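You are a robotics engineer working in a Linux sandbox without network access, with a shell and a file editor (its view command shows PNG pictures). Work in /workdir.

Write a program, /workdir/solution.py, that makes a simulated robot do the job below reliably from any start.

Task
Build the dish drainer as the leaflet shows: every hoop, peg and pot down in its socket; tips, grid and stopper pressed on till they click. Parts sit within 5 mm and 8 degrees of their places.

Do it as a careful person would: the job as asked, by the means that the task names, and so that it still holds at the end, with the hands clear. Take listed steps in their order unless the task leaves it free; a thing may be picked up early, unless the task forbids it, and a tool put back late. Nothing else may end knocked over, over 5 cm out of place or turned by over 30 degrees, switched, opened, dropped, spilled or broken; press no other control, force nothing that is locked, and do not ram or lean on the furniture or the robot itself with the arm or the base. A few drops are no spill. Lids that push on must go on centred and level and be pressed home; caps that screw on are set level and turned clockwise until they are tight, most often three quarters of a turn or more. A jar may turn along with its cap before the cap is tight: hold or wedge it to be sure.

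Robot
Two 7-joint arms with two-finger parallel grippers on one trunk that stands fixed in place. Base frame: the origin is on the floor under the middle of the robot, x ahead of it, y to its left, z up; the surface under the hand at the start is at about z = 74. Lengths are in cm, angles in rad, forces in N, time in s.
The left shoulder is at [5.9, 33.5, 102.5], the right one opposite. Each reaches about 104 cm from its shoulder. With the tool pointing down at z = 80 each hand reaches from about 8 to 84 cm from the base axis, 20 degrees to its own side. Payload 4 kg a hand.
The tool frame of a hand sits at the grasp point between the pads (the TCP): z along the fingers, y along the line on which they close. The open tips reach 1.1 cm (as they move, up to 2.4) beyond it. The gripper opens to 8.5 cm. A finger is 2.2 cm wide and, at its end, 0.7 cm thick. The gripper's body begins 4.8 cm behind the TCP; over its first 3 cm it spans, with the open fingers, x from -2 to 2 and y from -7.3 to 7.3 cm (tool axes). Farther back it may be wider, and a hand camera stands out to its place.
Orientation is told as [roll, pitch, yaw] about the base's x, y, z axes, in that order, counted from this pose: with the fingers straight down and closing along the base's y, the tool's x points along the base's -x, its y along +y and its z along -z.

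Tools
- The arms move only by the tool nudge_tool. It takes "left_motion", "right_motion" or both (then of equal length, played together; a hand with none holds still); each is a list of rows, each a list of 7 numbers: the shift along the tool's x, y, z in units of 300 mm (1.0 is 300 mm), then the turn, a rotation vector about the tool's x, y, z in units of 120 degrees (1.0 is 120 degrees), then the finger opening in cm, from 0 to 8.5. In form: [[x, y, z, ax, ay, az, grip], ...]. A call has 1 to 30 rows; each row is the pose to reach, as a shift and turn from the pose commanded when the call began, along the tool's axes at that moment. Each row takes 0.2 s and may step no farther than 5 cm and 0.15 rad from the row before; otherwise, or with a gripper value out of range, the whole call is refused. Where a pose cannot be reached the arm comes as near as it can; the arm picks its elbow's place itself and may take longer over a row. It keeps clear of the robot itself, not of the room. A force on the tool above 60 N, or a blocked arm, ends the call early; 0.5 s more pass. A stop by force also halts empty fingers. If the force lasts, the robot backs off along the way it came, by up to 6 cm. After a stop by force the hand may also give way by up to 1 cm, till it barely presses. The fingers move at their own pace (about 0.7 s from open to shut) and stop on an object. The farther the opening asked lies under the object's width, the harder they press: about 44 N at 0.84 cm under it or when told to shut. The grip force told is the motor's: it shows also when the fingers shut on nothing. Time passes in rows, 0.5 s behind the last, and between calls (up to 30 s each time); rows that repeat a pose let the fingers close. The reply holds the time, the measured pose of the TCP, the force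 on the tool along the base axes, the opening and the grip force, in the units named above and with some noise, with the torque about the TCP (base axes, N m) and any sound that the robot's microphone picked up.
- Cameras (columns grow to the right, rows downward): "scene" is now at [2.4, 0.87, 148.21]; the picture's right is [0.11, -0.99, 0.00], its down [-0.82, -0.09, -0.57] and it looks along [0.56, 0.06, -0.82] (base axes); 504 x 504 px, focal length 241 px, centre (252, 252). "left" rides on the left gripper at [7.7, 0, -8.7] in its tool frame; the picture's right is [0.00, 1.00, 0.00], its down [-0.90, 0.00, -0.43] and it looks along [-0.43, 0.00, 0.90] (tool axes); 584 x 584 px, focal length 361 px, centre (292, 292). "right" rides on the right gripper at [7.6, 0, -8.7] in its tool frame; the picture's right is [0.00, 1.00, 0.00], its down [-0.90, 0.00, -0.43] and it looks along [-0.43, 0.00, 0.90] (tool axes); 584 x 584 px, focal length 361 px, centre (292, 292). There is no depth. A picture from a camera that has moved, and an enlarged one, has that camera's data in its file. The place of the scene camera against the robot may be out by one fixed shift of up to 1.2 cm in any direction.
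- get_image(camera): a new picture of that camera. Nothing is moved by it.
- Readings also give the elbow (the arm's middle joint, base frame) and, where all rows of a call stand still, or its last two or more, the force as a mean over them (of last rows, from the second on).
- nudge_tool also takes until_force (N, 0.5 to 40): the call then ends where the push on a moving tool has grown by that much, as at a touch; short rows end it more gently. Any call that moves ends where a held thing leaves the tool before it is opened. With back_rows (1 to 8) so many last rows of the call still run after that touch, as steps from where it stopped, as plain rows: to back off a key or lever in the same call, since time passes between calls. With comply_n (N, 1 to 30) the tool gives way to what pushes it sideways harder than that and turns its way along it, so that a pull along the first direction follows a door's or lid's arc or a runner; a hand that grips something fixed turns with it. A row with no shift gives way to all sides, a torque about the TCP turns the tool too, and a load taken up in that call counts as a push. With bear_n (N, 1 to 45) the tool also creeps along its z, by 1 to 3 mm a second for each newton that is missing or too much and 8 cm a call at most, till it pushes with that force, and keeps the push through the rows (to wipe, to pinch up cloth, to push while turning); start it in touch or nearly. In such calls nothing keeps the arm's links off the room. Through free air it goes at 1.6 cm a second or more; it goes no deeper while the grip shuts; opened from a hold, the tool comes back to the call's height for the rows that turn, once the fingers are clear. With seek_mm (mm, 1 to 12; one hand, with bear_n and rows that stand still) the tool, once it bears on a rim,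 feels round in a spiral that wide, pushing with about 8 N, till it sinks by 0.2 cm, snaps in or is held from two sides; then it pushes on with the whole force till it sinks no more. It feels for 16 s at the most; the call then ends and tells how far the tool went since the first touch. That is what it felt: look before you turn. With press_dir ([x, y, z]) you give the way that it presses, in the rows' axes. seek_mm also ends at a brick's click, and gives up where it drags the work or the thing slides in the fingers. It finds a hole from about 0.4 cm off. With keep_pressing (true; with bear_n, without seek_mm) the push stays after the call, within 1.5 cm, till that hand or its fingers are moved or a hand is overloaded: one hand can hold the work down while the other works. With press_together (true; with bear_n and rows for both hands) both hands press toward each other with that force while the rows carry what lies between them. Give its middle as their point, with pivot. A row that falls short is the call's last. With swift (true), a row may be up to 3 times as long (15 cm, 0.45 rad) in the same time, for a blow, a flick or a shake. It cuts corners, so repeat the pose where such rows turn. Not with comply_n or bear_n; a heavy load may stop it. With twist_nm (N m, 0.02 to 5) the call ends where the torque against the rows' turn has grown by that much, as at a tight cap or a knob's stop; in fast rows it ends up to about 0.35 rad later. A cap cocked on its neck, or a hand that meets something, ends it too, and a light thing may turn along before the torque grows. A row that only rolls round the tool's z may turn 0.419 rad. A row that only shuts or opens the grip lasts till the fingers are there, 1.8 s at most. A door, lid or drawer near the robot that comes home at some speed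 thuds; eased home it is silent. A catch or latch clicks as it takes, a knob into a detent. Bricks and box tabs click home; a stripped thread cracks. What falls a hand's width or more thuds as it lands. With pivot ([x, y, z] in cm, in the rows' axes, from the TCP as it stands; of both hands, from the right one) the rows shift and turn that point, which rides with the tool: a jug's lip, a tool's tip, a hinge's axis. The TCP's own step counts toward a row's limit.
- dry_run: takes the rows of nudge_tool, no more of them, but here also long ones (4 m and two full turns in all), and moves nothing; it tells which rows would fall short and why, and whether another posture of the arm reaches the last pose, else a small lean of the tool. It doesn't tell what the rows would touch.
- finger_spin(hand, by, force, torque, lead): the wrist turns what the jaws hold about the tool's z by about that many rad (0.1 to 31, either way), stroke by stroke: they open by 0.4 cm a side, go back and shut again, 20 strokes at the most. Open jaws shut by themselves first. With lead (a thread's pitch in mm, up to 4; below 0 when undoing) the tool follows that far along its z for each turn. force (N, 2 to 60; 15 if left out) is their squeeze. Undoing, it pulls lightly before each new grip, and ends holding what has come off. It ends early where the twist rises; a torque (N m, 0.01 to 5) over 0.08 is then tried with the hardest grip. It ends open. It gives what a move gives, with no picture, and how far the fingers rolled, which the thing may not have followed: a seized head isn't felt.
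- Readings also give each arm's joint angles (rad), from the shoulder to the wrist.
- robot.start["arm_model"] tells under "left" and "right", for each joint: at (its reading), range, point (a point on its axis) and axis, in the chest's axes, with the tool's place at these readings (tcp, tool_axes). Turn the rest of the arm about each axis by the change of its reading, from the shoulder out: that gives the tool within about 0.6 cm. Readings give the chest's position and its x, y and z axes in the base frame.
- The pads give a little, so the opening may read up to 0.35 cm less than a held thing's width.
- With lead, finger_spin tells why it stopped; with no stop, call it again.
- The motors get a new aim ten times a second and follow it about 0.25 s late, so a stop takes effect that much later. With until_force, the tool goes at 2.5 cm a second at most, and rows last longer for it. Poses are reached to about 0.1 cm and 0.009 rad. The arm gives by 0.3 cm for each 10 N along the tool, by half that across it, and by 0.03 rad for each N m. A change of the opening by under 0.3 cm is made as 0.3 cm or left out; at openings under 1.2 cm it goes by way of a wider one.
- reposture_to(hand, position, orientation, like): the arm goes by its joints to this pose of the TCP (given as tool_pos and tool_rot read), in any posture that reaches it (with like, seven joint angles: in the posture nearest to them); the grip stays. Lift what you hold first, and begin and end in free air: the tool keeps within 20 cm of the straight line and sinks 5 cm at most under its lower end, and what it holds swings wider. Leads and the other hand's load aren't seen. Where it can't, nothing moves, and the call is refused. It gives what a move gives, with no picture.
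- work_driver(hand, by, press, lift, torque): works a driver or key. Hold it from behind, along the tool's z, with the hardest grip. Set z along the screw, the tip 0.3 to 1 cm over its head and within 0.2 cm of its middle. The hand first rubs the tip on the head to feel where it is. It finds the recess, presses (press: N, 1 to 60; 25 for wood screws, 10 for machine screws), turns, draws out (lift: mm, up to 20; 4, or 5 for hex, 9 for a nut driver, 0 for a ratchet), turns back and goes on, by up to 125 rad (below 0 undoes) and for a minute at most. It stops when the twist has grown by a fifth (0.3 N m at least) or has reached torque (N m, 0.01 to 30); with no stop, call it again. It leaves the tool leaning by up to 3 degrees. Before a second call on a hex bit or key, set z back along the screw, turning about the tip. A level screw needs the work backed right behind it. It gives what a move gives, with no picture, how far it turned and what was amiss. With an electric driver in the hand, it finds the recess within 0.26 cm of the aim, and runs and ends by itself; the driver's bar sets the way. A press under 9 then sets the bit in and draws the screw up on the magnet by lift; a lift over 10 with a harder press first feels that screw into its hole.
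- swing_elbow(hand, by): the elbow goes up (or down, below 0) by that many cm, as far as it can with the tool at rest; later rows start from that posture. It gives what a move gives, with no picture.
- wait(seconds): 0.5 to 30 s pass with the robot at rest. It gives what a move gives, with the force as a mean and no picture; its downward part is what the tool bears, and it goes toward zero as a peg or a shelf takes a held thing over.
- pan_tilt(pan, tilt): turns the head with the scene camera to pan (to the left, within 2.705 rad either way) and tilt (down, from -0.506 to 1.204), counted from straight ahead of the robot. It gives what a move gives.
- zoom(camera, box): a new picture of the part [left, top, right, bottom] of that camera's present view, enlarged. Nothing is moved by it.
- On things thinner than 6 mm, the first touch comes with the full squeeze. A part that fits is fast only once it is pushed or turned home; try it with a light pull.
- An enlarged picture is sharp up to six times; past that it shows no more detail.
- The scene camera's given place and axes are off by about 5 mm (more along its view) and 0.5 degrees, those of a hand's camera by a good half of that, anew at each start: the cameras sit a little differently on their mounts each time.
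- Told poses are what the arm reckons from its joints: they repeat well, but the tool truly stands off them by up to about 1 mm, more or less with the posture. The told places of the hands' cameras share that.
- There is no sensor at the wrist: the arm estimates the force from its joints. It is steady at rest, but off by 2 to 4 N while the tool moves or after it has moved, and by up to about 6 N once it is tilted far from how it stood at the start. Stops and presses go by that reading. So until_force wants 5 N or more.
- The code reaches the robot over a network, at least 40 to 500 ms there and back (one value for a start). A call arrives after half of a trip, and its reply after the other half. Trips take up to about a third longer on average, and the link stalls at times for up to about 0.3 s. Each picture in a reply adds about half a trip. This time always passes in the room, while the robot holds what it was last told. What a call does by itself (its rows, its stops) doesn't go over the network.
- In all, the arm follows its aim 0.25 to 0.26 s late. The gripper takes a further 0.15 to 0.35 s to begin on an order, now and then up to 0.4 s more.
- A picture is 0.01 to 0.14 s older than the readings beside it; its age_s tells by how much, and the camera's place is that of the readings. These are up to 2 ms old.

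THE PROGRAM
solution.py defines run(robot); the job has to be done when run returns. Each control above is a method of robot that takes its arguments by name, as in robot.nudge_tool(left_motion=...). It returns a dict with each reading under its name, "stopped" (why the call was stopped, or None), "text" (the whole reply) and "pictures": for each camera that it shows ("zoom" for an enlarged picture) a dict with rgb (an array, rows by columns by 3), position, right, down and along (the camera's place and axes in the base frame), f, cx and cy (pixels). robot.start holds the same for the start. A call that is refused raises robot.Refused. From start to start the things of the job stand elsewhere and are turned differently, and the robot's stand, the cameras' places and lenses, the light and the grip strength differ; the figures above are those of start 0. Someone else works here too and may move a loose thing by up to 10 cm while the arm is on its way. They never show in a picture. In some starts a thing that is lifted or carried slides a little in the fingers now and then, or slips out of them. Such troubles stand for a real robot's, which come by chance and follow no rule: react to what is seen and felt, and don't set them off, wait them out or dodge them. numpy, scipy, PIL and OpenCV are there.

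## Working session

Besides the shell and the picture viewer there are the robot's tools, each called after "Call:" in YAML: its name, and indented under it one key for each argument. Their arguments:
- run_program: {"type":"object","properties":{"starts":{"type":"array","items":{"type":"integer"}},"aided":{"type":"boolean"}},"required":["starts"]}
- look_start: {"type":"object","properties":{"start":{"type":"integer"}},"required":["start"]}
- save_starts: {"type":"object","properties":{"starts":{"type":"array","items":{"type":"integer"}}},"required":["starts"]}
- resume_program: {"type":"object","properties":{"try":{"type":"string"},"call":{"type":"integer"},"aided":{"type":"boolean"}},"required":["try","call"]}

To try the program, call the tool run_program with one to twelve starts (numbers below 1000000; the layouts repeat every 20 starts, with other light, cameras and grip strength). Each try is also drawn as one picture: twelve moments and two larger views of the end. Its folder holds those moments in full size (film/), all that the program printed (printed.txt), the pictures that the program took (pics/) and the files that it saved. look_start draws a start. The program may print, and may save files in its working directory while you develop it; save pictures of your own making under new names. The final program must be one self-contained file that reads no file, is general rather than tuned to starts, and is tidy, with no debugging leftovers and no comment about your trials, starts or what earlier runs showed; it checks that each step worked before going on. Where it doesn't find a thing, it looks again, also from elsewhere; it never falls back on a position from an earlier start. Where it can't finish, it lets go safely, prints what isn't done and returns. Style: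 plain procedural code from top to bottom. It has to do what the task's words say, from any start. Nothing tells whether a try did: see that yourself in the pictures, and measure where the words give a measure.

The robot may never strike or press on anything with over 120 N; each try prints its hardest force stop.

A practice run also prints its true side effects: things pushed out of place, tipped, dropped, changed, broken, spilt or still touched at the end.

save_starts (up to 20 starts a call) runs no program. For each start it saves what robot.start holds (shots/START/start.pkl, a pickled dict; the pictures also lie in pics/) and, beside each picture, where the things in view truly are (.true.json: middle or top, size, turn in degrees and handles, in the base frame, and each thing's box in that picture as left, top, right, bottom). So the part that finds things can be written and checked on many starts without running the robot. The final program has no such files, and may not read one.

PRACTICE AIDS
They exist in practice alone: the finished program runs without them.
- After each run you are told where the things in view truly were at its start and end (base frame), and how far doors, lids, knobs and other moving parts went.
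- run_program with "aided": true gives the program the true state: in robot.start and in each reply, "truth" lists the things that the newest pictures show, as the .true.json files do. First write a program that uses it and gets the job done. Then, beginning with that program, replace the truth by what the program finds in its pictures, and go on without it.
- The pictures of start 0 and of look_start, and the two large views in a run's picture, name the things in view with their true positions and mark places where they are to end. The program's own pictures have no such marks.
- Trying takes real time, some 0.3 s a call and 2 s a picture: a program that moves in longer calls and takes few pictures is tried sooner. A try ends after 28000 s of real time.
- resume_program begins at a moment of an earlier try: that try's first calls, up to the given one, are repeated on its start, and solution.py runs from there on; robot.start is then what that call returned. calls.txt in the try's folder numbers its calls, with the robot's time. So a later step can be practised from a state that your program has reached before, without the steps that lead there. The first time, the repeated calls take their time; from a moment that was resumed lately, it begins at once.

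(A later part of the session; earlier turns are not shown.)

```bash
cd /workdir; cat src/plan.py
```

```text
# ---------------------------------------------------------------- reach and room

def high_elbow(hand, wrist):
    """Where the elbow is when it stands highest."""
    span = np.clip(np.linalg.norm(wrist - SHOULDER[hand], axis=-1, keepdims=True), 12, UPPER_ARM + FOREARM - 0.01)
    way = unit(wrist - SHOULDER[hand])
    along = (UPPER_ARM ** 2 - FOREARM ** 2 + span ** 2) / (2 * span)
    return SHOULDER[hand] + along * way + np.sqrt(UPPER_ARM ** 2 - along ** 2) * unit(UP - way * way[..., 2:])


def wrapped(angle):
    return (angle + np.pi) % (2 * np.pi) - np.pi


def swing_and_twist(hand, tools):
    """The tool's lean as a rotation vector, the wrist's bearing from the shoulder, and the twist counted from it."""
    axis = tools[..., :3, 2]
    out = tools[..., :3, 3] - WRIST * axis - SHOULDER[hand]
    bearing = np.arctan2(out[..., 1], out[..., 0])
    swing = unit(np.cross(axis, UP)) * np.arccos(np.clip(-axis[..., 2:], -1, 1))
    across = tools[..., :3, 0] + (axis - UP) * tools[..., 2:3, 0] / (1.001 - axis[..., 2:])
    return swing, bearing, wrapped(np.arctan2(across[..., 1], across[..., 0]) - bearing + 0.3 * SIDE[hand])


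def strain(hand, tools, lift=3.0):
    """How awkward each tool pose is for the arm, also when raised by the lift; infinite if it is out of reach."""
    axis = tools[..., :3, 2]
    wrist = tools[..., :3, 3] - WRIST * axis
    out = wrist - SHOULDER[hand]
    span = np.linalg.norm(out, axis=-1)
    stretch, longest = (np.maximum(span, np.linalg.norm(out + rise * UP, axis=-1)) for rise in (3, lift))
    overhead = np.linalg.norm(out + (lift - UPPER_ARM) * UP, axis=-1)
    forearm = unit(wrist - high_elbow(hand, wrist))
    bend = np.arccos(np.clip((forearm * axis).sum(-1), -1, 1))
    roll = np.arccos(np.clip((unit(np.cross(forearm, axis)) * unit(np.cross(UP, out))).sum(-1), -1, 1))
    _, bearing, twist = swing_and_twist(hand, tools)
    ramps = [(longest, 66, 71.5), (span, 37, 29), (bend, 1.7, 2.0), (bend, 0.45, 0.0), (roll, 1.5, 2.8),
             (np.abs(twist), 1.7, 2.6), (overhead, 38, 28), (-SIDE[hand] * bearing, 0.6, 1.2), (out[..., 0], 22, 12)]
    beyond = (stretch > 71.5) | (span < 29) | (bend > 2.0) | (np.abs(twist) > 2.6) | (out[..., 0] < 12)
    return np.where(beyond, np.inf, 2 * sum(ramp(*limits) ** 2 for limits in ramps))


@functools.lru_cache(None)
def hand_points(opening, coarse=False):
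    """Points on the gripper, and the room that each of them needs."""
    clouds = []
    for frame, half, radius in gripper_solids(opening):
        spacing = max(radius, 0.5) * 0.7 if coarse and radius else 30 if coarse else 0.6 - 0.08 * min(frame[2, 3], 0)
        clouds.append(apply(frame, surface_points(half, radius, spacing)))
    points = np.concatenate(clouds)
    return points, np.interp(-points[:, 2], [2, 8, 25], [0.1, 0.5, 1.2])


def obstacles(hand, leave_out=None):
    """All that the hand has to keep off."""
    other = next(name for name in SIDE if name != hand)
    idle = parking(other)
    solids = scene_solids(leave_out) + robot_solids(other, idle, 8.5, high_elbow(other, apply(idle, [0, 0, -WRIST])))
    solids.append(block([-10, -40, TABLE], [13, 40, 110]))
    if WORLD["unexplored"]:
        solids.append(block([-50, -150, TABLE], [200, 150, TABLE + 15]))
    return packed(solids)


def room(pack, tool, points, needs):
    """The least room to spare between points that ride with the tool and the obstacles."""
    near = distances(pack, apply(tool, [[0, 0, z] for z in (8, 0, -8, -16, -24, -32)])).min(1) < 15
    if not near.any():
        return 3.0
    return (distances([column[near] for column in pack], apply(tool, points)) - needs).min()


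def moving_points(hand, opening):
    """The gripper's points together with those of what it holds."""
    points, needs = hand_points(round(opening, 1))
    if WORLD["held"] is None or WORLD["held"]["hand"] != hand:
        return points, needs
    load = apply(WORLD["held"]["in_hand"], SURFACE[WORLD["held"]["part"]["kind"]])
    return np.r_[points, load], np.r_[needs, np.full(len(load), 0.3)]


# ---------------------------------------------------------------- travelling

def parking(hand):
    return pose([35, 63 * SIDE[hand], 103], pointing_down(np.pi + 0.3 * SIDE[hand]))


def within_reach(hand, tool):
    """The pose, moved level towards or away from the shoulder as far as the arm needs."""
    out = apply(tool, [0, 0, -WRIST]) - SHOULDER[hand]
    radius = np.hypot(out[0], out[1])
    least = np.sqrt(max(29 ** 2 - out[2] ** 2, 30 ** 2 - (out[2] - UPPER_ARM) ** 2, 1))
    most = np.sqrt(max(71.5 ** 2 - out[2] ** 2, 1))
    return shifted(tool, np.r_[out[:2] * (np.clip(radius, least, most) / radius - 1), 0])


def raised(hand, tool, rise):
    return within_reach(hand, shifted(tool, rise * UP)) if rise > 0 else tool


def crossing(hand, start, goal):
    """Poses from start to goal that twist the wrist the way round that its joint allows."""
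    ends = []
    for tool in (start, goal):
        swing, bearing, twist = swing_and_twist(hand, tool)
        ends.append(np.r_[tool[:3, 3], swing, bearing + twist - 0.3 * SIDE[hand] + np.pi])
    change = ends[1] - ends[0]
    count = int(max(np.linalg.norm(change[:3]) / 4.6, (np.linalg.norm(change[3:6]) + abs(change[6])) / 0.135)) + 1
    between = [pose(v[:3], turn(v[3:6]) @ pointing_down(v[6])) for v in np.linspace(*ends, count + 1)[1:-1]]
    return [within_reach(hand, tool) for tool in between] + [goal]


def route(hand, start, goal, opening):
    """Waypoints to the goal: straight if there is room, or else over the top at the lowest level that has room."""
    held = WORLD["held"]
    pack = obstacles(hand, held and held["part"])
    body = moving_points(hand, opening)
    wanted = min(1.5, room(pack, start, *body) - 0.1, room(pack, goal, *body) - 0.1)
    best = (-np.inf, None)
    for level in [0, *np.arange(min(start[2, 3], goal[2, 3]) + 2.5, 116, 2.5)]:
        first, last = (raised(hand, tool, level - tool[2, 3]) for tool in (start, goal))
        middle = [first] + crossing(hand, first, last)
        spare = min(room(pack, tool, *body) for tool in [first] + subdivide(first, middle, 2.4, 0.14))
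        if spare > best[0] + 0.1:
            best = (spare, middle + [goal])
        if spare > (1.5 if level else max(wanted, 0.0)):
            return middle + [goal]
    return best[1]


def engage(hand):
    """Makes this the working hand; only one is over the table at a time."""
    if WORLD["busy"] not in (None, hand):
        park(WORLD["busy"])
    WORLD["busy"] = hand


def reachable(hand, way):
    """Asks the arm whether it can go from where it is to the grasp and on to where the part is let go."""
    engage(hand)
    here, grasp, end = WORLD["aim"][hand], way["grasp"], way["end"]
    stops = [here, lookout(hand, grasp), grasp, raised(hand, grasp, 10), raised(hand, end, 10), end]
    keys = [key for a, b in zip(stops, stops[1:]) for key in crossing(hand, a, b)[::-6][::-1]]
    try:
        text = order("dry_run", **{hand + "_motion": rows_to(hand, keys[:30])})["text"]
    except WORLD["robot"].Refused:
        return True
    short = re.search(r"fall short: rows? (\d+)", text)
    if short:
        note("  dry run:", text[:170], len(keys))
        early = int(short.group(1)) <= next(n for n, key in enumerate(keys) if key is stops[3]) + 1
        WORLD["shunned"].append((hand, grasp if early else end))
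    return not short


def travel(hand, goal, opening=None):
    """Takes the hand to the goal, round all that is known. Returns whether it got there."""
    engage(hand)
    opening = WORLD["opening"][hand] if opening is None else opening
    waypoints = route(hand, WORLD["aim"][hand], goal, max(opening, reading(hand, "opening")))
    if opening > WORLD["opening"][hand] + 0.3 and gap_between(WORLD["aim"][hand], waypoints[0])[0] > 1:
        move(hand, waypoints[:1], step=4.8)
    move(hand, waypoints, opening, step=4.8, rest=1)
    distance, swing = gap_between(goal, tool_pose(hand))
    return distance < 0.5 and swing < 0.04


def park(hand):
    """Takes the hand out of the way, and puts its arm back into its usual posture if it has lost that."""
    if gap_between(tool_pose(hand), parking(hand))[0] > 1:
        if not travel(hand, parking(hand)) or reading(hand, "elbow")[2] < 122 or reading(hand, "joint angles")[5] < 0:
            straighten(hand)
    if WORLD["busy"] == hand:
        WORLD["busy"] = None


def straighten(hand):
    here = WORLD["aim"][hand]
    move(hand, [raised(hand, here, 108 - here[2, 3])])
    goal = parking(hand)
    note("  straighten", hand, reading(hand, "joint angles"))
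    with contextlib.suppress(WORLD["robot"].Refused):
        order("reposture_to", hand=hand, position=goal[:3, 3].tolist(), like=WORLD["posture"][hand],
              orientation=Rotation.from_matrix(goal[:3, :3] @ FINGERS_DOWN).as_euler("xyz").tolist())
    WORLD["aim"][hand] = tool_pose(hand)


def shunned(hand, tools):
    """An extra cost for poses like those that did not work before."""
    cost = np.zeros(tools.shape[:-2])
    for failed_hand, failed in WORLD["shunned"]:
        alike = (tools[..., :3, :3] * failed[:3, :3]).sum((-1, -2)) > 1 + 2 * np.cos(0.4)
        cost += 3.0 * (failed_hand == hand) * alike * (np.linalg.norm(tools[..., :3, 3] - failed[:3, 3], axis=-1) < 4)
    return cost


def effort(hand, tools):
    """A small cost for going to each pose from where the arm is."""
    twists = [swing_and_twist(hand, frames)[2] for frames in (tools, WORLD["aim"][hand])]
    across = ramp(-SIDE[hand] * tools[..., 1, 3], 0, 25)
    return 0.12 * np.abs(twists[0] - twists[1]) + 0.4 * (WORLD["busy"] not in (None, hand)) + across


# ---------------------------------------------------------------- looking

def look_at(point, half, distance, earlier=(), hands=tuple(SIDE), slant=0.55):
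    """Takes a hand camera to where it sees the point anew, and returns its picture of the box round it."""
    leans = [np.zeros(3)] + [yawed(k * np.pi / 4) @ [lean, 0, 0] for k in range(8) for lean in (0.3, 0.6)]
    rotations = [turn(lean) @ pointing_down(k * np.pi / 8) for lean in leans for k in range(16)]
    choices = []
    for hand in hands:
        tools = np.array([viewing_pose(hand, point, distance, rotation, -0.12) for rotation in rotations])
        rays = unit((tools @ WORLD["camera_place"][hand])[:, :3, 3] - point)
        costs = strain(hand, tools) + effort(hand, tools) + shunned(hand, tools) + 0.8 * (1 + tools[:, 2, 2])
        costs += 6 * (np.arccos(rays[:, 2]) - slant) ** 2
        for picture in earlier:
            costs += 3 * ramp(np.arccos(np.clip(rays @ unit(eye(picture)[:3, 3] - point), -1, 1)), 1.4 * slant, 0) ** 2
        pack = obstacles(hand)
        near = np.asarray(point) + 0.3 * CUBE * np.minimum(half, 4)
        sights = packed([solid for solid in scene_solids() if distances(packed([solid]), [point]).min() > 1.5])
        for n in np.argsort(costs)[:40]:
            if costs[n] < min([cost for cost, _, _ in choices], default=50):
                camera = (tools[n] @ WORLD["camera_place"][hand])[:3, 3]
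                hidden = 1 - in_sight(camera, near, sights).mean()
                tight = room(pack, tools[n], *moving_points(hand, 8.5)) < 1.5
                choices.append((costs[n] + 3 * hidden + 100 * tight, hand, tools[n]))
    cost, hand, tool = min(choices, key=lambda choice: choice[0], default=(np.inf, None, None))
    if cost > 50:
        return look_at(point, half, distance + 8, earlier, hands, slant) if distance < 50 else None
    if not travel(hand, tool):
        WORLD["shunned"].append((hand, tool))
    return snapshot(hand, box_round(point, half))


# ---------------------------------------------------------------- choosing grasps

@functools.lru_cache(None)
def holds(kind):
    """The ways to hold a part: the tool's pose in the part's frame, its angle to the part's axis, and a cost."""
    width, (low, high), heights = GRIPS[kind]
    reach = finger_length(width)
    gripper = packed(gripper_solids(width + 0.3))
    found = []
    if "hoop" in kind:
        for angle, depth in itertools.product(np.radians(range(-40, 41, 10)), (0.25, 0.45, 0.9)):
            rotation = yawed(np.pi / 2) @ pointing_down(0, angle)
            tool = pose([0, 0, HEIGHT[kind] - 0.6] - rotation[:, 2] * (reach - depth), rotation)
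            found.append((tool, angle, 0.9 - depth))
    pads = itertools.product((0, -0.35, 0.35, -0.7, 0.7), (0.0, 0.15, 0.3, 0.6, 1.0))
    for (across, depth), angle, height in itertools.product(pads, np.radians(range(-170, 181, 10)), heights):
        rotation = pointing_down(0, angle)
        tool = pose([0, 4.5 * ("hoop" in kind), height] - rotation @ [across, 0, reach - depth], rotation)
        line = apply(inverse(tool), np.linspace([0, 0, low], [0, 0, high], 80))
        on_pad = (np.abs(line[:, 0]) < 1.0) & (line[:, 2] < reach) & (line[:, 2] > reach - 3.6)
        contact = on_pad.mean() * (high - low)
        if contact > 0.45 and distances(gripper, apply(inverse(tool), SURFACE[kind])).min() > 0.1:
            cost = 2 * ramp(contact, min(0.65 * (high - low), 2.1), 0.4) + 0.6 * abs(across) + 0.2 * (height < heights[0])
            found.append((tool, angle, cost + 3 * ("hoop" in kind)))
    return [np.array(column) for column in zip(*found)]


def spins(kind, frame):
    """The frames that describe the same placing of the part."""
    if "hoop" in kind:
        return np.array([frame, frame @ pose(rotation=yawed(np.pi))])
    level = frame_along(frame[:3, 3], frame[:3, 2])
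    return np.array([level @ pose(rotation=yawed(k * np.pi / 12)) for k in range(24)])


def floor_room(tools, opening):
    """The room between the floor and the gripper, once its fingers have closed a little from this opening."""
    points, needs = hand_points(round(max(opening - 1, 0), 1), True)
    heights = tools[..., 2, :3] @ points.T + tools[..., 2, 3:] - needs
    return heights.min(-1) - floor_height(tools[..., :3, 3] + 1.5 * tools[..., :3, 2])


def crowding(spare):
    return np.where(spare < 0, np.inf, 2 * ramp(spare, 0.45, 0) ** 2)


def roomiest(pack, tools, costs, opening, limit):
    """The cheapest of these poses, counting how tight it is to come down to each. Returns (cost, index)."""
    body = hand_points(round(opening, 1))
    floor = crowding(floor_room(tools, opening))
    best = (limit, None)
    for n in np.argsort(costs + floor):
        if costs[n] + floor[n] >= best[0] - 0.05 or WORLD["patience"] <= 0:
            break
        tight = floor[n]
        for rise in (0, 1.5, 3.5, 6, 9):
            WORLD["patience"] -= 1
            tight = max(tight, crowding(room(pack, shifted(tools[n], rise * UP), *body) - 0.03 * rise))
            if costs[n] + tight >= best[0]:
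                break
        best = min(best, (costs[n] + tight, n), key=lambda choice: choice[0])
    return best


def lookout(hand, grasp):
    """Where the hand waits before a grasp, with the part in its camera's view."""
    return raised(hand, shifted(grasp, -8 * grasp[:3, 2]), 2)


def open_for(kind):
    """The opening at which the fingers pass by the part on both sides."""
    return 1.0 + (2.8 if kind == "stopper" else GRIPS[kind][0])


def plan_transfer(part, goals, goal_costs, angle_costs, limit):
    """The easiest way to take the part and bring it to one of the goals, or None if none costs less than the limit."""
    kind = part["kind"]
    grips, _, hold_costs = holds(kind)
    release = GRIPS[kind][0] + 0.6
    grasps = spins(kind, part["pose"])[None] @ grips[:, None]
    floor = crowding(floor_room(grasps, open_for(kind)))
    options, best = [], None
    for hand in SIDE:
        costs = strain(hand, grasps, 11) + effort(hand, grasps) + shunned(hand, grasps) + 6 * grasps[..., 2, 1] ** 2
        costs += (hold_costs + angle_costs)[:, None]
        pack = obstacles(hand, part)
        options += [(bound, hand, n, costs[n], pack) for n, bound in enumerate((costs + floor).min(1)) if bound < limit]
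    WORLD["patience"] = 6000
    for bound, hand, n, costs, pack in sorted(options, key=lambda option: option[0]):
        if bound + goal_costs.min() >= limit - 0.05:
            break
        ends = goals @ grips[n]
        end_costs = strain(hand, ends, 11) + shunned(hand, ends) + goal_costs
        least = (end_costs + crowding(floor_room(ends, release))).min()
        taking, i = roomiest(pack, grasps[n], costs, open_for(kind), limit - least) if bound + least < limit else (0, None)
        if i is not None:
            end_costs += 0.1 * np.abs(swing_and_twist(hand, ends)[2] - swing_and_twist(hand, grasps[n, i])[2])
            giving, j = roomiest(pack, ends, end_costs, release, limit - taking)
            if j is not None:
                limit = taking + giving
                best = dict(hand=hand, hold=grips[n], grasp=grasps[n, i], goal=goals[j], end=ends[j], cost=limit)
    return best


def plan_release(goals, goal_costs):
    """The best of the goals for the part as it now sits in the hand, or None."""
    hand, part, in_hand = (WORLD["held"][key] for key in ("hand", "part", "in_hand"))
    ends = goals @ inverse(in_hand)
    WORLD["patience"] = 2000
    costs = strain(hand, ends, 6) + effort(hand, ends) + shunned(hand, ends) + goal_costs
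    n = roomiest(obstacles(hand, part), ends, costs, GRIPS[part["kind"]][0] + 0.6, 30)[1]
    return None if n is None else goals[n]


def part_at(step):
    return next((part for part in WORLD["parts"] if part["place"] == step), None)


def seat_pose(step):
    """Where the part of this step has to end: on the base, or on the part that carries it."""
    kind, k = step
    carrier = part_at((CARRIER.get(kind), k))
    if carrier is None:
        return WORLD["base"] @ pose(SEATS[step])
    return carrier["pose"] @ pose([0, 0, SEATS[step][2] - BASE_FLOOR])


def seat_goals(step):
    """The poses at which a part may be let go in its seat, and their costs. Some drop the last bit by themselves."""
    seats = spins(step[0], seat_pose(step))
    early = (0.0,) if step[0] in CLICKS else (0.0, 0.4, 0.8, 1.1)
    return np.array([shifted(seat, rise * UP) for rise in early for seat in seats]), 1.2 * np.repeat(early, len(seats))


def free_spots(part):
    """A few clear places on the table, easy to reach and not far from the part."""
    grid = level_grid(np.arange(24.0, 75, 2), np.arange(-70.0, 70, 2), TABLE).reshape(-1, 3)
    solids = [solid for solid in scene_solids(part) if solid[1][0] < 100]
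    space = np.minimum.reduce([distances(packed(solids), grid + 0.5 * UP).min(0),
                               table_margin(grid, 1) + 2, table_margin(grid) - 1])
    radius = np.min([np.linalg.norm((grid - shoulder)[:, :2], axis=1) for shoulder in SHOULDER.values()], 0)
    costs = 4 * ramp(space, 12, 4) ** 2 + np.abs(radius - 48) / 10 + np.linalg.norm(grid - part["pose"][:3, 3], axis=1) / 30
    costs[space < 4] = np.inf
    spots = []
    while len(spots) < 2 and costs.min() < np.inf:
        spots.append(grid[costs.argmin()])
        costs[np.linalg.norm(grid - spots[-1], axis=1) < 10] = np.inf
    return spots


def table_goals(part):
    """The poses at which the part may be let go on clear table, the cheaper the nearer to upright it will rest."""
    kind, tilt = part["kind"], np.degrees(tilt_of(part["pose"]))
    leans = [(lean, lean / 20) for lean in range(0, RIGHTS_ITSELF.get(kind, -1) + 1, 5 if kind == "grid" else 10)]
    leans += [(rest + off, 3 + rest / 45 + abs(off) / 20 + 3 * (rest > tilt - 20))
              for rest in RESTS[kind] if rest > 0 for off in (0, -15, 15) if rest + off <= 180]
    goals, costs = [pose()], [np.inf]
    for spot, (lean, cost), heading in itertools.product(free_spots(part), leans, np.arange(12) * np.pi / 6):
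        frame = resting(kind, yawed(heading) @ turn([0, np.radians(lean), 0]), spot, TABLE + 0.15)
        outwards = unit((spot - SHOULDER["left" if spot[1] > 0 else "right"]) * [1, 1, 0])
        for spin in (0, np.pi):
            goals.append(frame @ pose(rotation=yawed(spin)))
            costs.append(cost + 2 * abs(frame[:3, 2] @ outwards) * (lean > 60))
    return np.array(goals), np.array(costs)


def choose_way(part, step, detours):
    """A way straight to the seat if there is an easy one, or else by way of the table. Returns it, or None."""
    kind = part["kind"]
    angles = np.abs(holds(kind)[1])
    steepest, weight = (0.9, 5.0) if kind in CLICKS else (1.6, 1.3)
    slants = np.where(angles > steepest, np.inf, 0.4 * (angles > 0) + weight * angles ** 2)
    upright = tilt_of(part["pose"]) < 0.75
    easy = 20 if stands_in_holder(kind, part["pose"]) or detours > 3 or upright and detours else 4.5
    for _ in range(8):
        way = None
        if upright or kind not in RIGHTS_ITSELF:
            way = plan_transfer(part, *seat_goals(step), slants, easy)
        detour = None if way else plan_transfer(part, *table_goals(part), 0 * angles, 25)
        way = way or detour or plan_transfer(part, *seat_goals(step), slants, 20)
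        if way is None or reachable(way["hand"], way):
            return way and dict(way, detour=detour is not None)
    return None
```

```bash
cd /workdir; cat src/job.py
```

```text
# ---------------------------------------------------------------- getting to know the table

def set_base(base):
    """Takes a new pose of the base, with all that is already built on it."""
    for part in WORLD["parts"]:
        if part["place"] is not None:
            part["pose"] = base @ inverse(WORLD["base"]) @ part["pose"]
    WORLD["base"] = base


def find_base():
    """Finds the base with the head camera, turning the head if need be. Returns the sighting, or None."""
    for hand in SIDE:
        park(hand)
    for pan in (None, 0.0, 0.45, -0.45):
        if pan is not None:
            order("pan_tilt", pan=pan, tilt=0.9)
        picture = snapshot("scene")
        WORLD["scene_pose"] = picture["told"]
        base = find_base_roughly(picture)
        if base is None:
            continue
        picture = snapshot("scene", apply(base, box_round([0, 0, 1], [19, 14, 1])))
        tries = []
        for guess in (base, base @ pose(rotation=yawed(np.pi))):
            set_base(guess)
            tries.append((*socket_marks(picture, guess, 1.5, 0.06), guess))
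        score, marks, base = max(tries, key=lambda attempt: attempt[0])
        note("base", [round(float(t[0]), 2) for t in tries], len(marks))
        if len(marks) >= 6:
            set_base(fit_base(picture, marks, base))
            note_grey(picture)
            return picture, marks
    return None


def explore():
    """Calibrates the cameras on the base and finds the leaflet, the boards and the parts. Returns whether it could."""
    sighting = find_base()
    if sighting is None:
        return False
    WORLD["posture"] = {hand: reading(hand, "joint angles").tolist() for hand in SIDE}
    middle = WORLD["base"][:3, 3]
    scene = snapshot("scene")
    find_table([scene])
    WORLD["leaflet"] = find_leaflet(scene)
    sides = {hand: middle + [0, 33 * side, 2] for hand, side in SIDE.items()}
    pictures = {hand: [snapshot("scene", box_round(sides[hand] + [x, 0, 0], [17, 22, 3])) for x in (-12, 14)]
                for hand in SIDE}
    sightings = [sighting]
    for hand in SIDE:
        views = []
        for distance in (40, 34, 40):
            views.append(look_at(middle + 2 * UP, 30, distance, views, [hand], 0.4))
            marks = socket_marks(views[-1], WORLD["base"], 3, 0.04)[1]
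            sightings += [(views[-1], marks)] * (len(marks) >= 6)
        note_grey(views[0])
        views = []
        for _ in range(3):
            views.append(look_at(sides[hand], 40, 46, views, [hand], 0.35))
        pictures[hand] += views
    set_base(calibrate(sightings, WORLD["base"]))
    for kind in ("low hoop", "tall hoop", "peg", "brush pot", "cutlery pot", "grid", "tip", "stopper"):
        hand = "left" if "hoop" in kind else "right"
        search(kind, pictures[hand], sides[hand] - [29, 23, 0], sides[hand] + [31, 23, 0], COUNTS[kind])
        if "hoop" in kind or kind == "peg":
            while sum(part["kind"] == kind for part in WORLD["parts"]) < COUNTS[kind] and hunt(kind, sides[hand]):
                pass
            find_boards()
    WORLD["unexplored"] = False
    return True


def forget(part):
    WORLD["parts"] = [other for other in WORLD["parts"] if other is not part]


def surroundings(kind, frame, margin):
    """The middle of the part at this pose, and the half sizes of a box round it."""
    points = apply(frame, SURFACE[kind])
    return (points.min(0) + points.max(0)) / 2, np.ptp(points, axis=0) / 2 + [margin, margin, 0]


def examine(part):
    """Looks at a loose part closely from two sides. Returns it as it lies now, or None if it is not there."""
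    kind = part["kind"]
    for _ in range(3):
        middle, half = surroundings(kind, part["pose"], 3)
        pictures = []
        for _ in range(2):
            pictures.append(look_at(middle, half, 22 + 1.3 * half.max(), pictures))
        forget(part)
        found = search(kind, pictures, middle - 3.5, middle + 3.5, 1)
        if not found:
            return None
        part = found[0]
        note("examined", kind, middle_of(kind, part["pose"]), round(np.degrees(tilt_of(part["pose"]))), round(part["score"], 2), truth_gap(kind, part["pose"]))
        if np.linalg.norm(surroundings(kind, part["pose"], 0)[0] - middle) < 2:
            break
    if part["score"] < 0.45:
        return forget(part)
    part["pictures"] = pictures
    return part


def hunt(kind, near):
    """Looks for a missing part, first round where it was last and then all over the table. Returns it, or None."""
    places = level_grid(np.arange(10.0, 80, 22) + WORLD["base"][0, 3] % 22, np.arange(-66.0, 70, 22), TABLE + 2)
    places = sorted((place for place in places.reshape(-1, 3) if table_margin(place) > 0 and place[0] < 85),
                    key=lambda place: np.linalg.norm(place - near))
    unexplored, WORLD["unexplored"] = WORLD["unexplored"], True
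    part = None
    for place in [np.array([near[0], near[1], TABLE + 2])] + places:
        note("hunt", kind, place)
        pictures = []
        for _ in range(2):
            pictures.append(look_at(place, [17, 17, 2], 42, pictures, slant=0.4))
        pictures.append(snapshot("scene", box_round(place, [16, 16, 3])))
        found = search(kind, pictures, place - 16, place + 16, 1)
        part = examine(found[0]) if found else None
        if part is not None:
            break
    WORLD["unexplored"] = unexplored
    return part


# ---------------------------------------------------------------- taking and letting go

def holding():
    """Whether the part is still between the fingers. One that slips out is marked as lost where that happened."""
    held = WORLD["held"]
    if held is not None:
        held["part"]["pose"] = tool_pose(held["hand"]) @ held["in_hand"]
        if reading(held["hand"], "opening") < 0.5 or "left the tool" in (WORLD["reading"].get("stopped") or ""):
            note("LOST", held["part"]["kind"], middle_of(held["part"]["kind"], held["part"]["pose"]))
            held["part"]["lost"] = True
            WORLD["held"] = None
    return WORLD["held"] is not None


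def let_go(hand, opening):
    """Opens the fingers and rises straight up, clear of the part."""
    WORLD["held"] = None
    set_fingers(hand, opening)
    move(hand, [shifted(WORLD["aim"][hand], 1.0 * UP), raised(hand, WORLD["aim"][hand], 5)], step=1.5)


def pick(part, way):
    """Checks once more where the part is, takes it and lifts it. Returns whether it is in the hand."""
    kind, hand = part["kind"], way["hand"]
    part["pose"] = way["grasp"] @ inverse(way["hold"])
    if not travel(hand, lookout(hand, way["grasp"]), open_for(kind)):
        WORLD["shunned"].append((hand, way["grasp"]))
        return False
    views = blockers([snapshot(hand, box_round(*surroundings(kind, part["pose"], 2)))], part)
    prior = belief(part["pose"], [0.5, 0.5, 0.02], [0.01, 0.01, 0.04], pivot=middle_of(kind, part["pose"]))
    frame = fit_part(kind, views, prior, (0.8, 0.5, 0.3, 0.2))
    score, weight = match(kind, views, frame)
    note("before grasp", kind, (frame - part["pose"])[:3, 3], round(score, 2), round(weight, 2), truth_gap(kind, frame))
    if weight > 0.2 and score < 0.4 or gap_between(frame, part["pose"])[0] > 0.8:
        WORLD["shunned"] += [(hand, way["grasp"])] * ("pictures" in part)
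        return False
    grasp = frame @ way["hold"]
    part["pose"] = frame
    top = apply(frame, SURFACE[kind])[:, 2].max()
    tips = apply(grasp, [0, 0, finger_length(GRIPS[kind][0])])[2] - 1.1 * abs(grasp[2, 0])
    travel(hand, shifted(grasp, np.clip(top - tips + 0.8, 1.5, 6) * UP))
    move(hand, [grasp], step=0.5, rest=1, until_force=9)
    short = tool_pose(hand)[2, 3] - grasp[2, 3]
    if short < 0.4:
        WORLD["held"] = dict(hand=hand, part=part, in_hand=inverse(shifted(grasp, short * UP)) @ frame)
        if abs(set_fingers(hand, 0) - GRIPS[kind][0] + 0.1) < 0.45:
            move(hand, [shifted(WORLD["aim"][hand], 3 * UP)], step=0.8)
            return holding()
        let_go(hand, open_for(kind))
    else:
        move(hand, [shifted(WORLD["aim"][hand], 4 * UP)], step=1.5)
    note("missed", kind, short, reading(hand, "opening"))
    WORLD["shunned"].append((hand, grasp))
    return False


def set_down(goal):
    """Lays the held part on the table at the goal, or right below the hand if it cannot get there."""
    hand, part, in_hand = (WORLD["held"][key] for key in ("hand", "part", "in_hand"))
    if goal is not None and travel(hand, shifted(goal, 2.5 * UP) @ inverse(in_hand)):
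        goal = goal @ inverse(in_hand)
    else:
        goal = shifted(WORLD["aim"][hand], (TABLE - lowest(part["kind"], tool_pose(hand) @ in_hand)) * UP)
    if holding():
        move(hand, [goal], step=0.4, until_force=9)
        holding()
        let_go(hand, open_for(part["kind"]) + 0.6)


# ---------------------------------------------------------------- seating a part

def anchored_views(hand, middle, half):
    """A hand and a head picture of a place on the base, both tied to the sockets that they show.

    Returns them with the hand's true offset from its told place, or None if the base is not where it was."""
    scene = snapshot("scene", box_round(middle, half))
    score, marks = socket_marks(scene, WORLD["base"], 0.8, 0.016)
    seen = score > 0.2 and len(marks) >= 4
    if seen:
        set_base(fit_base(scene, marks, WORLD["base"]))
    close = snapshot(hand, box_round(middle, half))
    close_score, close_marks = socket_marks(close, WORLD["base"], 0.6)
    offset = np.zeros(3)
    if close_score > 0.2 and close_marks:
        offset[:2] = least_squares(lambda xy: np.r_[xy / 0.2, socket_misses(
            close, close_marks, WORLD["base"], shifted(eye(close), [*xy, 0])) / 0.04], offset[:2], loss="soft_l1").x
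        close["told"], close["arms"] = shifted(close["told"], offset), placed(pose(offset), close["arms"])
    note("  anchor", round(float(score), 2), len(marks), round(float(close_score), 2), len(close_marks), offset[:2], WORLD["base"][:2, 3])
    return [close, scene], offset


def refit_seated(part, pictures, rise):
    """Fits a part that should be in its seat, free to lean a little and to rise so far. Returns (score, weight)."""
    kind, seat = part["kind"], seat_pose(part["place"])
    views = blockers(pictures, part)
    prior = belief(seat, [0.04, 0.04, rise], [0.025, 0.025, 0.005])
    fits = [fit_part(kind, views, prior, (0.6, 0.4, 0.25, 0.2), shifted(seat, lift * UP))
            for lift in ([0, 0.7, 1.4] if rise > 0.3 else [0])]
    part["pose"] = max(fits, key=lambda frame: match(kind, views, frame)[0])
    return match(kind, views, part["pose"])


def sight_held_part(step):
    """Measures the held part against its seat. Returns the tool pose that would seat it, or None."""
    hand, part, in_hand = (WORLD["held"][key] for key in ("hand", "part", "in_hand"))
    kind = part["kind"]
    middle, half = surroundings(kind, part["pose"], 2)
    seen = anchored_views(hand, middle - UP, np.maximum(half + UP, [4, 4, 2]))
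    if seen is None:
        return None
    pictures, offset = seen
    tool = shifted(tool_pose(hand), offset)
    expected = part["pose"] = tool @ in_hand
    carrier = part_at((CARRIER.get(kind), step[1]))
    if carrier is not None:
        score = refit_seated(carrier, pictures, 0.03)
        note("  carrier", score, truth_gap(carrier["kind"], carrier["pose"]))
    views = blockers(pictures, part)
    pads = apply(tool, [0, 0, finger_length(GRIPS[kind][0]) - 0.6])
    tight = belief(expected, [0.12, 0.04, 0.08], [0.008, 0.015, 0.008], tool[:3, :3], pads)
    loose = belief(expected, [0.5, 0.04, 0.5], [0.012, 0.15, 0.012], tool[:3, :3], pads)
    fits = [(0.04, fit_part(kind, views, tight, (0.5, 0.3, 0.2, 0.15))),
            (0.0, fit_part(kind, views, loose, (1.0, 0.7, 0.5, 0.3, 0.2, 0.15)))]
    scores = [match(kind, views, frame)[0] + bonus for bonus, frame in fits]
    part["pose"] = fits[int(np.argmax(scores))][1]
    for (_, frame), score in zip(fits, scores): note("  held", kind, round(score, 2), (inverse(tool) @ frame - in_hand)[:3, 3], turn_vector(tool[:3, :3].T @ frame[:3, :3] @ expected[:3, :3].T @ tool[:3, :3]), truth_gap(kind, frame))
    WORLD["held"]["in_hand"] = inverse(tool) @ part["pose"]
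    seat = seat_pose(step)
    if "hoop" in kind:
        seat = min(spins(kind, seat), key=lambda frame: gap_between(frame, part["pose"])[1])
    else:
        seat = pose(seat[:3, 3], turn(np.cross(part["pose"][:3, 2], seat[:3, 2])) @ part["pose"][:3, :3])
    return shifted(seat @ inverse(WORLD["held"]["in_hand"]), -offset)


def press(hand, force, lowest_height):
    """Pushes straight down from a touch, harder step by step, till it clicks. Returns whether it did."""
    start, clicks, push = tool_pose(hand), WORLD["clicks"], np.zeros(3)
    while WORLD["clicks"] == clicks and push[2] < force and tool_pose(hand)[2, 3] > lowest_height:
        drift = (start - tool_pose(hand))[:2, 3] + push[:2] / 80
        if move(hand, [shifted(WORLD["aim"][hand], [*drift, -0.36])], step=0.13, pressing=True):
            break
        push = reading(hand, "ft_force") - WORLD["calm"]
    move(hand, [pose(tool_pose(hand)[:3, 3], start[:3, :3])], step=0.5, pressing=True)
    return WORLD["clicks"] > clicks


def touch_down(hand, goal):
    """Goes down gently towards the goal till something is felt. Returns how high above the goal that was."""
    WORLD["calm"] = reading(hand, "ft_force")
    move(hand, [goal], step=0.3, until_force=9)
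    return tool_pose(hand)[2, 3] - goal[2, 3]


def insert(step, goal):
    """Brings the held part over its seat, lines it up and puts it in. Returns whether it was let go there."""
    hand, part = WORLD["held"]["hand"], WORLD["held"]["part"]
    kind, depth = part["kind"], DEPTH[part["kind"]]
    early = goal[2, 3] - seat_pose(step)[2, 3]
    end = shifted(goal, -early * UP) @ inverse(WORLD["held"]["in_hand"])
    misses = 0
    for _ in range(8):
        hover = shifted(end, (depth + 1.2) * UP)
        arrived = travel(hand, hover)
        if not holding() or not arrived:
            return False
        end = sight_held_part(step)
        if end is None:
            return False
        distance, swing = gap_between(shifted(end, (depth + 1.2) * UP), hover)
        note("  correction", (shifted(end, (depth + 1.2) * UP) - hover)[:3, 3], round(swing, 3))
        if distance > 0.6 or swing > 0.06:
            continue
        nudge = 0.25 * (misses > 1) * np.array([np.cos(2.2 * misses), np.sin(2.2 * misses), 0])
        move(hand, [shifted(end, nudge + (depth + 0.45) * UP)], rest=1)
        clicks = WORLD["clicks"]
        overshoot = 0.4 * (early < 0.1)
        left = touch_down(hand, shifted(end, nudge + (early - overshoot) * UP)) + early - overshoot
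        note("  inserted", kind, "left", round(left, 2))
        if not holding():
            return False
        if left < max(0.7 * depth, depth - 0.15 if kind in CLICKS else 0, early + 0.15):
            if kind in CLICKS and WORLD["clicks"] == clicks:
                press(hand, 48, end[2, 3] - (0.8 if kind == "stopper" else 0.35))
            part.update(place=step, clicked=WORLD["clicks"] > clicks)
            note("  clicked", part["clicked"], round(tool_pose(hand)[2, 3] - end[2, 3], 2))
            part["pose"] = seat_pose(step)
            let_go(hand, GRIPS[kind][0] + 0.6)
            return True
        misses += 1
        move(hand, [shifted(WORLD["aim"][hand], 0.8 * UP)], step=0.5)
    return False


def press_home(part, force):
    """Presses a part that sits in its seat with the fingertips."""
    kind = part["kind"]
    opening = 4.3 if GRIPS[kind][0] > 5 else 0.0
    top = apply(part["pose"], [0, 0, HEIGHT[kind]])
    leans = [np.zeros(3)] + [yawed(k * np.pi / 4) @ [lean, 0, 0] for k in range(8) for lean in (0.2, 0.4, 0.6)]
    rotations = [turn(lean) @ pointing_down(k * np.pi / 12) for lean in leans for k in range(24)]
    tools = np.array([pose(top - rotation @ [0, 0, finger_length(opening)], rotation) for rotation in rotations])
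    choices = []
    for hand in SIDE:
        WORLD["patience"] = 2000
        costs = strain(hand, tools, 4) + effort(hand, tools) + 8 * (1 + tools[:, 2, 2]) + 20 * tools[:, 2, 1] ** 2
        choices.append((*roomiest(obstacles(hand, part), tools, costs + shunned(hand, tools), opening, 20), hand))
    _, n, hand = min(choices, key=lambda choice: choice[0])
    if n is None:
        return
    if not travel(hand, shifted(tools[n], 1.6 * UP), opening):
        WORLD["shunned"].append((hand, tools[n]))
        return
    clicks = WORLD["clicks"]
    deepest = tools[n][2, 3] + seat_pose(part["place"])[2, 3] - part["pose"][2, 3] - 0.6
    touch_down(hand, shifted(tools[n], (deepest - tools[n][2, 3]) * UP))
    if WORLD["clicks"] == clicks:
        press(hand, force, deepest)
    part["clicked"] |= WORLD["clicks"] > clicks
    part["pressed"] = True
    note("  pressed", kind, part["clicked"], round(tool_pose(hand)[2, 3] - deepest - 0.6, 2))
    move(hand, [shifted(WORLD["aim"][hand], 2 * UP)], step=1.0)


def check_seated(part):
    """Looks at a part in its seat. Returns how high it stands above that, or None if it is not there."""
    kind, step = part["kind"], part["place"]
    middle, half = surroundings(kind, seat_pose(step), 2.5)
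    half = np.maximum(half + UP, [5, 5, 2])
    for attempt in range(3):
        hand = WORLD["busy"]
        if attempt or hand is None:
            hand = look_at(middle, half, 28)["camera"]
        seen = anchored_views(hand, middle, half)
        if seen is None:
            find_base()
            continue
        score, weight = refit_seated(part, seen[0], 0.5)
        rise = part["pose"][2, 3] - seat_pose(step)[2, 3]
        note("checked", step, round(score, 2), round(weight, 2), "rise", round(rise, 2), truth_gap(kind, part["pose"]))
        if score > 0.45 and weight > 0.3:
            return rise
    return None


def install(step):
    """Does one step of the leaflet. Returns whether its part is seen and felt to be home."""
    kind = step[0]
    if kind in CARRIER and part_at((CARRIER[kind], step[1])) is None:
        return False
    WORLD["shunned"] = []
    last_seen, detours, presses = WORLD["base"][:3, 3] + [0, 33 if "hoop" in kind else -33, 0], 0, 0
    for attempt in range(12):
        note("==", step, attempt, WORLD["reading"]["time_s"])
        part = part_at(step)
        if part is not None:
            rise = check_seated(part)
            if rise is None:
                last_seen = part["pose"][:3, 3]
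                forget(part)
            elif rise < 0.3 and (kind not in CLICKS or part["clicked"] or presses > 1):
                return True
            elif presses > 2:
                return False
            else:
                presses += 1
                press_home(part, 50 if kind in CLICKS else 12 * presses)
            continue
        loose = [part for part in WORLD["parts"] if part["kind"] == kind and part["place"] is None]
        part = min(loose, key=lambda part: np.linalg.norm(middle_of(kind, part["pose"]) - last_seen), default=None)
        if sum(other["kind"] == kind for other in WORLD["parts"]) < COUNTS[kind]:
            part = hunt(kind, last_seen) or part
        elif attempt or not stands_in_holder(kind, part["pose"]):
            last_seen = middle_of(kind, part["pose"])
            part = examine(part) or hunt(kind, last_seen)
        if part is None:
            return False
        way = choose_way(part, step, detours)
        note("way", way and (way["hand"], way["detour"], round(float(way["cost"]), 1), "lean", np.degrees(np.arccos([-way["grasp"][2, 2], -way["end"][2, 2]])).round(), "to", round(np.degrees(tilt_of(way["goal"])))))
        if way is None:
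            for hand in SIDE:
                park(hand)
            WORLD["shunned"] = []
        elif pick(part, way):
            if way["detour"]:
                set_down(way["goal"])
                detours += 1
            elif not insert(step, way["goal"]) and holding():
                set_down(plan_release(*table_goals(part)))
        last_seen = middle_of(kind, part["pose"])
        if part.pop("lost", False):
            forget(part)
            if gap_between(part["pose"], seat_pose(step))[0] < 4:
                WORLD["parts"].append(dict(kind=kind, pose=seat_pose(step), place=step, clicked=False))
    return False


def run(robot):
    take_over(robot)
    set_up_cameras()
    undone = list(SEATS)
    if explore():
        undone = [step for step in SEATS if not install(step)]
    for hand in SIDE:
        park(hand)
    for kind, k in undone:
        print("Not done:", kind, k + 1)
    summary()
```

View /workdir/start0/pics/000_scene.png

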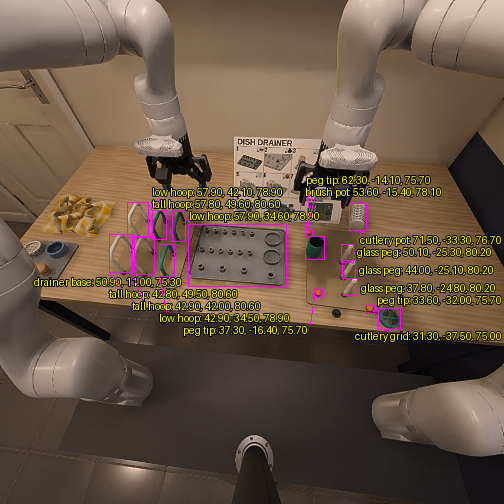

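```bash
cd /workdir; cat ed.py off.py fk.py mv.py ov.py t8.py; cat sm.py; ls runs | tail -30
```

```text
def sub(f,a,b,n=1):
    f='/workdir/src/'+f+'.py'; s=open(f).read(); assert s.count(a)>=1,(f,a); assert n==0 or s.count(a)==1,('many',f,a); open(f,'w').write(s.replace(a,b))
def fun(f,name,new):
    """replace the top-level function of that name"""
    import re
    f='/workdir/src/'+f+'.py'; s=open(f).read()
    m=re.search(r'^(@[^\n]*\n)?def '+name+r'\(.*?(?=^\n\n\S|\Z)',s,re.S|re.M); assert m,name
    open(f,'w').write(s[:m.start()]+new.strip('\n')+'\n'+s[m.end():] if new.strip() else s[:m.start()]+s[m.end()+2:])
import os,pickle,glob,sys,time
os.environ['OFFLINE']='1'
for f in 'head motion shapes sight parts plan job debug'.split():
    if os.path.exists(f'/workdir/src/{f}.py'): exec(compile(open(f'/workdir/src/{f}.py').read(),f'/workdir/src/{f}.py','exec'))
from mont import mont
import truth
def fake(s):
    class R: start=pickle.load(open(f'shots/{s%20}/start.pkl','rb'))
    take_over(R); set_up_cameras(); return R
def load(f):
    p=pickle.load(open(f,'rb'))
    r,g,b=np.log(cv2.GaussianBlur(p['rgb'].astype(np.float32),(0,0),0.8)+8).transpose(2,0,1); p['tone']=np.dstack([(r+g+b)/3,r-g,g-b])
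    if 'arms' not in p: p['arms']=[x for h in SIDE for x in robot_solids(h,p['tools'][h],p['openings'][h],high_elbow(h,apply(p['tools'][h],[0,0,-WRIST])))[:-1 if h==p['camera'] else None]]
    return p
def pics(run):
    out={}
    for l in open(f'{run}/log.txt'):
        if l.startswith('PIC'):
            _,n,name=l.split(); out.setdefault(name,[]).append(f'{run}/p{int(n):03d}.pkl')
    return out
def survey_run(s):
    run=glob.glob(f'runs/00[789]_start{20+s}')[0]; fake(s)
    base,mount=pickle.load(open(run+'/calib.pkl','rb')); WORLD['mount']=mount; WORLD['base']=base
    P=pics(run); T=[]
    for n,fs in P.items():
        for f in fs:
            for t in pickle.load(open(f,'rb'))['truth'] or []:
                if not any(o['name']==t['name'] and np.allclose(o['centre'],t['centre'],atol=0.5) for o in T): T.append(t)
    return P,T
NAMES={'drain stopper':'stopper','glass peg':'peg','peg tip':'tip','cutlery grid':'grid'}
def kind_of(t): return NAMES.get(t['name'],t['name'])
def true_pose(t):
    return pose([*t['centre'][:2],t['centre'][2]-t['size'][2]/2],yawed(np.radians(t['yaw'])))
def draw_solids(p,solids,im):
    for F,h,r in solids:
        a=np.arange(24)*np.pi/12; ring=np.c_[np.sign(np.cos(a+.01))*h[0]+r*np.cos(a),np.sign(np.sin(a+.01))*h[1]+r*np.sin(a)]
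        pts=np.r_[np.c_[ring,np.full(24,h[2])],np.c_[ring,np.full(24,-h[2])]]
        u=project(p,apply(F,pts)); cv2.polylines(im,[cv2.convexHull(((u-.5)*16).astype(np.int32))],True,(0,255,0),1,cv2.LINE_AA,4)
def bright(p,g=.6): return np.clip(255*(p['rgb']/255)**g,0,255).astype(np.uint8)

def draw_part(p,kind,F,im,col=(255,0,255)):
    pts,u,n,sh=outline(p,kind,F,packed(p['arms']))
    for x in u: cv2.circle(im,tuple(((x-.5)*16).astype(int).tolist()),12,col,-1,cv2.LINE_AA,4)
def prepare(s):
    P,T=survey_run(s)
    for n in ('scene_base','cal_left0','cal_right0'): note_grey(load(P[n][0]))
    return P,T
exec(open('off.py').read())
R0=fake(0); AM=R0.start['arm_model']; CH=np.array(R0.start['chest position'] if 'chest position' in R0.start else [0,0,102.48])
def fk(h,q,full=False):
    m=AM[h]; F=np.eye(4); pts=[]; axs=[]
    for a,p,at,qq in zip(m['axis'],m['point'],m['at'],q):
        a=unit(a); p=np.array(p,float); R=turn(a*(qq-at))
        pts.append(apply(F,p)+CH); axs.append(F[:3,:3]@a); F=F@pose(p-R@p,R)
    T=shifted(F@pose(m['tcp'],np.array(m['tool_axes'],float).T),CH)
    return (T,np.array(pts),np.array(axs)) if full else T
def moves(run):
    out=[]
    for l in open(run+'/log.txt'):
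        if l.startswith(' .'):
            q=np.array(l[l.index(' q [')+4:].split(']')[0].split(),float); out.append((float(l.split()[1]),'left' if l.split()[2]=='l' else 'right',q,l))
    return out
def swivel(h,q):
    T,P,A=fk(h,q,True); w=apply(T,[0,0,-WRIST]); e=P[3]; u=unit(w-SHOULDER[h]); he=high_elbow(h,w)
    a,b=[unit((x-SHOULDER[h])-u*(u@(x-SHOULDER[h]))) for x in (he,e)]
    return np.arctan2(np.cross(a,b)@u,a@b),T,w,e
"""python3 mv.py [-r] [-s size] RUN:n RUN:n ... : montage over several runs (RUN like 14.6)"""
exec(open('ov.py').read().split("if __name__")[0])
A=sys.argv[1:]; raw='-r' in A; S=int(A[A.index('-s')+1]) if '-s' in A else 380; ims=[]
for a in A:
    if ':' not in a: continue
    r,ns=a.split(':'); r,s=r.split('.'); run=f'runs/{int(r):03d}_start{s}'; fake(int(s))
    for n in ns.split(','):
        p=restore(run,int(n)); im=bright(p,.7).copy()
        if not raw:
            for q in WORLD['parts']: draw_part(p,q['kind'],q['pose'],im)
        im=cv2.resize(im,(S,S),interpolation=cv2.INTER_AREA); cv2.putText(im,f'{s}:{n}',(3,18),0,.6,(255,255,0),2); ims.append(im)
c=min(len(ims),1540//S); ims+=[ims[0]*0]*(-len(ims)%c)
cv2.imwrite('v/m.png',np.vstack([np.hstack(ims[i:i+c]) for i in range(0,len(ims),c)])[...,::-1])
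"""python3 ov.py RUN n1 n2 ... [-r raw] : pictures with the program's belief (as of the NEXT picture if n is negative) drawn in"""
exec(open('off.py').read())
def restore(run,n):
    p=load(f'{run}/p{n:03d}.pkl'); w=p['world']; WORLD.update({k:w[k] for k in ('base','mount','grey','boards','leaflet','parts')}); return p
if __name__=='__main__':
    run=glob.glob('runs/'+sys.argv[1])[0]; fake(int(run.split('start')[1])); ims=[]
    for a in sys.argv[2:]:
        if a=='-r': continue
        p=restore(run,int(a)); im=bright(p,.7).copy()
        if '-r' not in sys.argv:
            for q in WORLD['parts']: draw_part(p,q['kind'],q['pose'],im)
        cv2.putText(im,a,(5,25),0,.9,(255,255,0),2); ims.append(cv2.resize(im,(584,584)))
    c=3 if len(ims)>4 else 2 if len(ims)==4 else len(ims); ims+=[ims[0]*0]*(-len(ims)%c)
    big=np.vstack([np.hstack(ims[i:i+c]) for i in range(0,len(ims),c)])
    cv2.imwrite('v/m.png',big[...,::-1])
exec(open('off.py').read())
import io
V=len(sys.argv)>2
if not V: LOG=io.StringIO()
for s in eval(sys.argv[1]):
    P,T=prepare(s); p=load(P['scene'][0]); t0=time.time(); find_table([p]); WORLD['leaflet']=find_leaflet(p); c=WORLD['base'][:3,3]
    front=np.flatnonzero(WORLD['table'][:,90,0]>0)[0]-c[0]
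    L=[load(P[n][0]) for n in ('scene_left','over_left0','over_left1','over_left2')]; R=[load(P[n][0]) for n in ('scene_near','scene_far','over_right0','over_right1','over_right2')]
    for k in ('low hoop','tall hoop'): search(k,L,[c[0]-22,c[1]+12],[c[0]+25,c[1]+52],3)
    lo,hi=[c[0]-28,-55],[c[0]+30,c[1]-10]
    search('peg',R,lo,hi,3); find_boards()
    for k in ('brush pot','cutlery pot','grid','tip','stopper'): search(k,R,lo,hi,COUNTS[k])
    out=[]; worst={}
    for part in WORLD['parts']:
        k=part['kind']; m=middle_of(k,part['pose']); ts=[t for t in T if kind_of(t)==k]; tl=np.degrees(tilt_of(part['pose']))
        if not ts: out+=[f"{k}? {m.round(1)} {tl:.0f} s{part['score']:.2f}"]*int(tl>1 or part['score']<.7); continue
        t=min(ts,key=lambda t:np.linalg.norm(t['centre']-m)); e=m-t['centre']
        if np.linalg.norm(e)>.3 or abs(tl-t['tilt'])>3 or part['score']<.55: out.append(f"{k} e{e.round(1)} {tl:.0f}/{t['tilt']} s{part['score']:.2f}")
    print(s,f'{time.time()-t0:.0f}s f{front:.0f} n',len(WORLD['parts']),'; '.join(out),flush=True)
    pickle.dump({k:WORLD[k] for k in ('parts','boards','leaflet','table')},open(f'v/world{s}.pkl','wb'))
"""python3 sm.py RUNPREFIX : one compact summary per run"""
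import glob,sys,re
for d in sorted(glob.glob(f'runs/{sys.argv[1]}*'),key=lambda d:int(d.split('start')[1])):
    L=open(d+'/log.txt').read().split('\n'); step=None; ev={}
    for l in L:
        if l.startswith('=='): step=re.sub(r"[(',) ]",'',l[3:l.index(')')]); step=step[:3]+step[-1]; ev.setdefault(step,[])
        e=None
        if l.startswith('LOST'): e='LOST'+re.sub(r'\.\d*','',l[l.index('['):]).replace('  ',' ')
        elif l.startswith('hunt'): e='h'
        elif l.startswith('missed'): e='MISS'
        elif l.startswith('way None'): e='NOWAY'
        elif l.startswith('way') and 'True' in l: e='det'
        elif 'dry run' in l: e='dry'
        elif 'straighten' in l: e='STR'
        elif l.startswith('  pressed'): e='pr'+l.split()[-2][0]
        elif l.startswith('  inserted') : e='i'
        elif l.startswith('  clicked False') and step[:3] in ('sto','tip','gri'): e='noclick'
        elif l.startswith(' .') and ('blocked' in l or 'above' in l or 'over' in l.split(']')[-1]): e='STOP'
        elif l.startswith(' .') and 'heard' in l and 'snap' not in l: e='SND'
        elif l.startswith(('MOVED','BASE')): e=l[:40]
        if e: ev.setdefault(step,[]).append(e)
    pr=open(d+'/printed.txt').read().strip().replace('\n','; ')[-200:]
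    print(d[5:],next((l for l in L if l.startswith('RESULT')),'-')[7:200].replace(' [] unclicked []',''),next((l for l in L if l.startswith('END')),'NOEND')[4:],pr)
    print('   ',' | '.join(f"{s}: {' '.join(e)}" for s,e in ev.items() if e!=['i']).replace('h h','hh').replace('h h','hh'))
008_start29
008_start30
008_start31
008_start32
008_start33
008_start34
009_start35
009_start36
009_start37
009_start38
009_start39
010_start4
011_start8
012_start0
012_start1
012_start2
012_start8
013_start8
014_start0
014_start1
014_start14
014_start17
014_start18
014_start2
014_start3
014_start5
014_start6
014_start9
015_start3
015_start5
```

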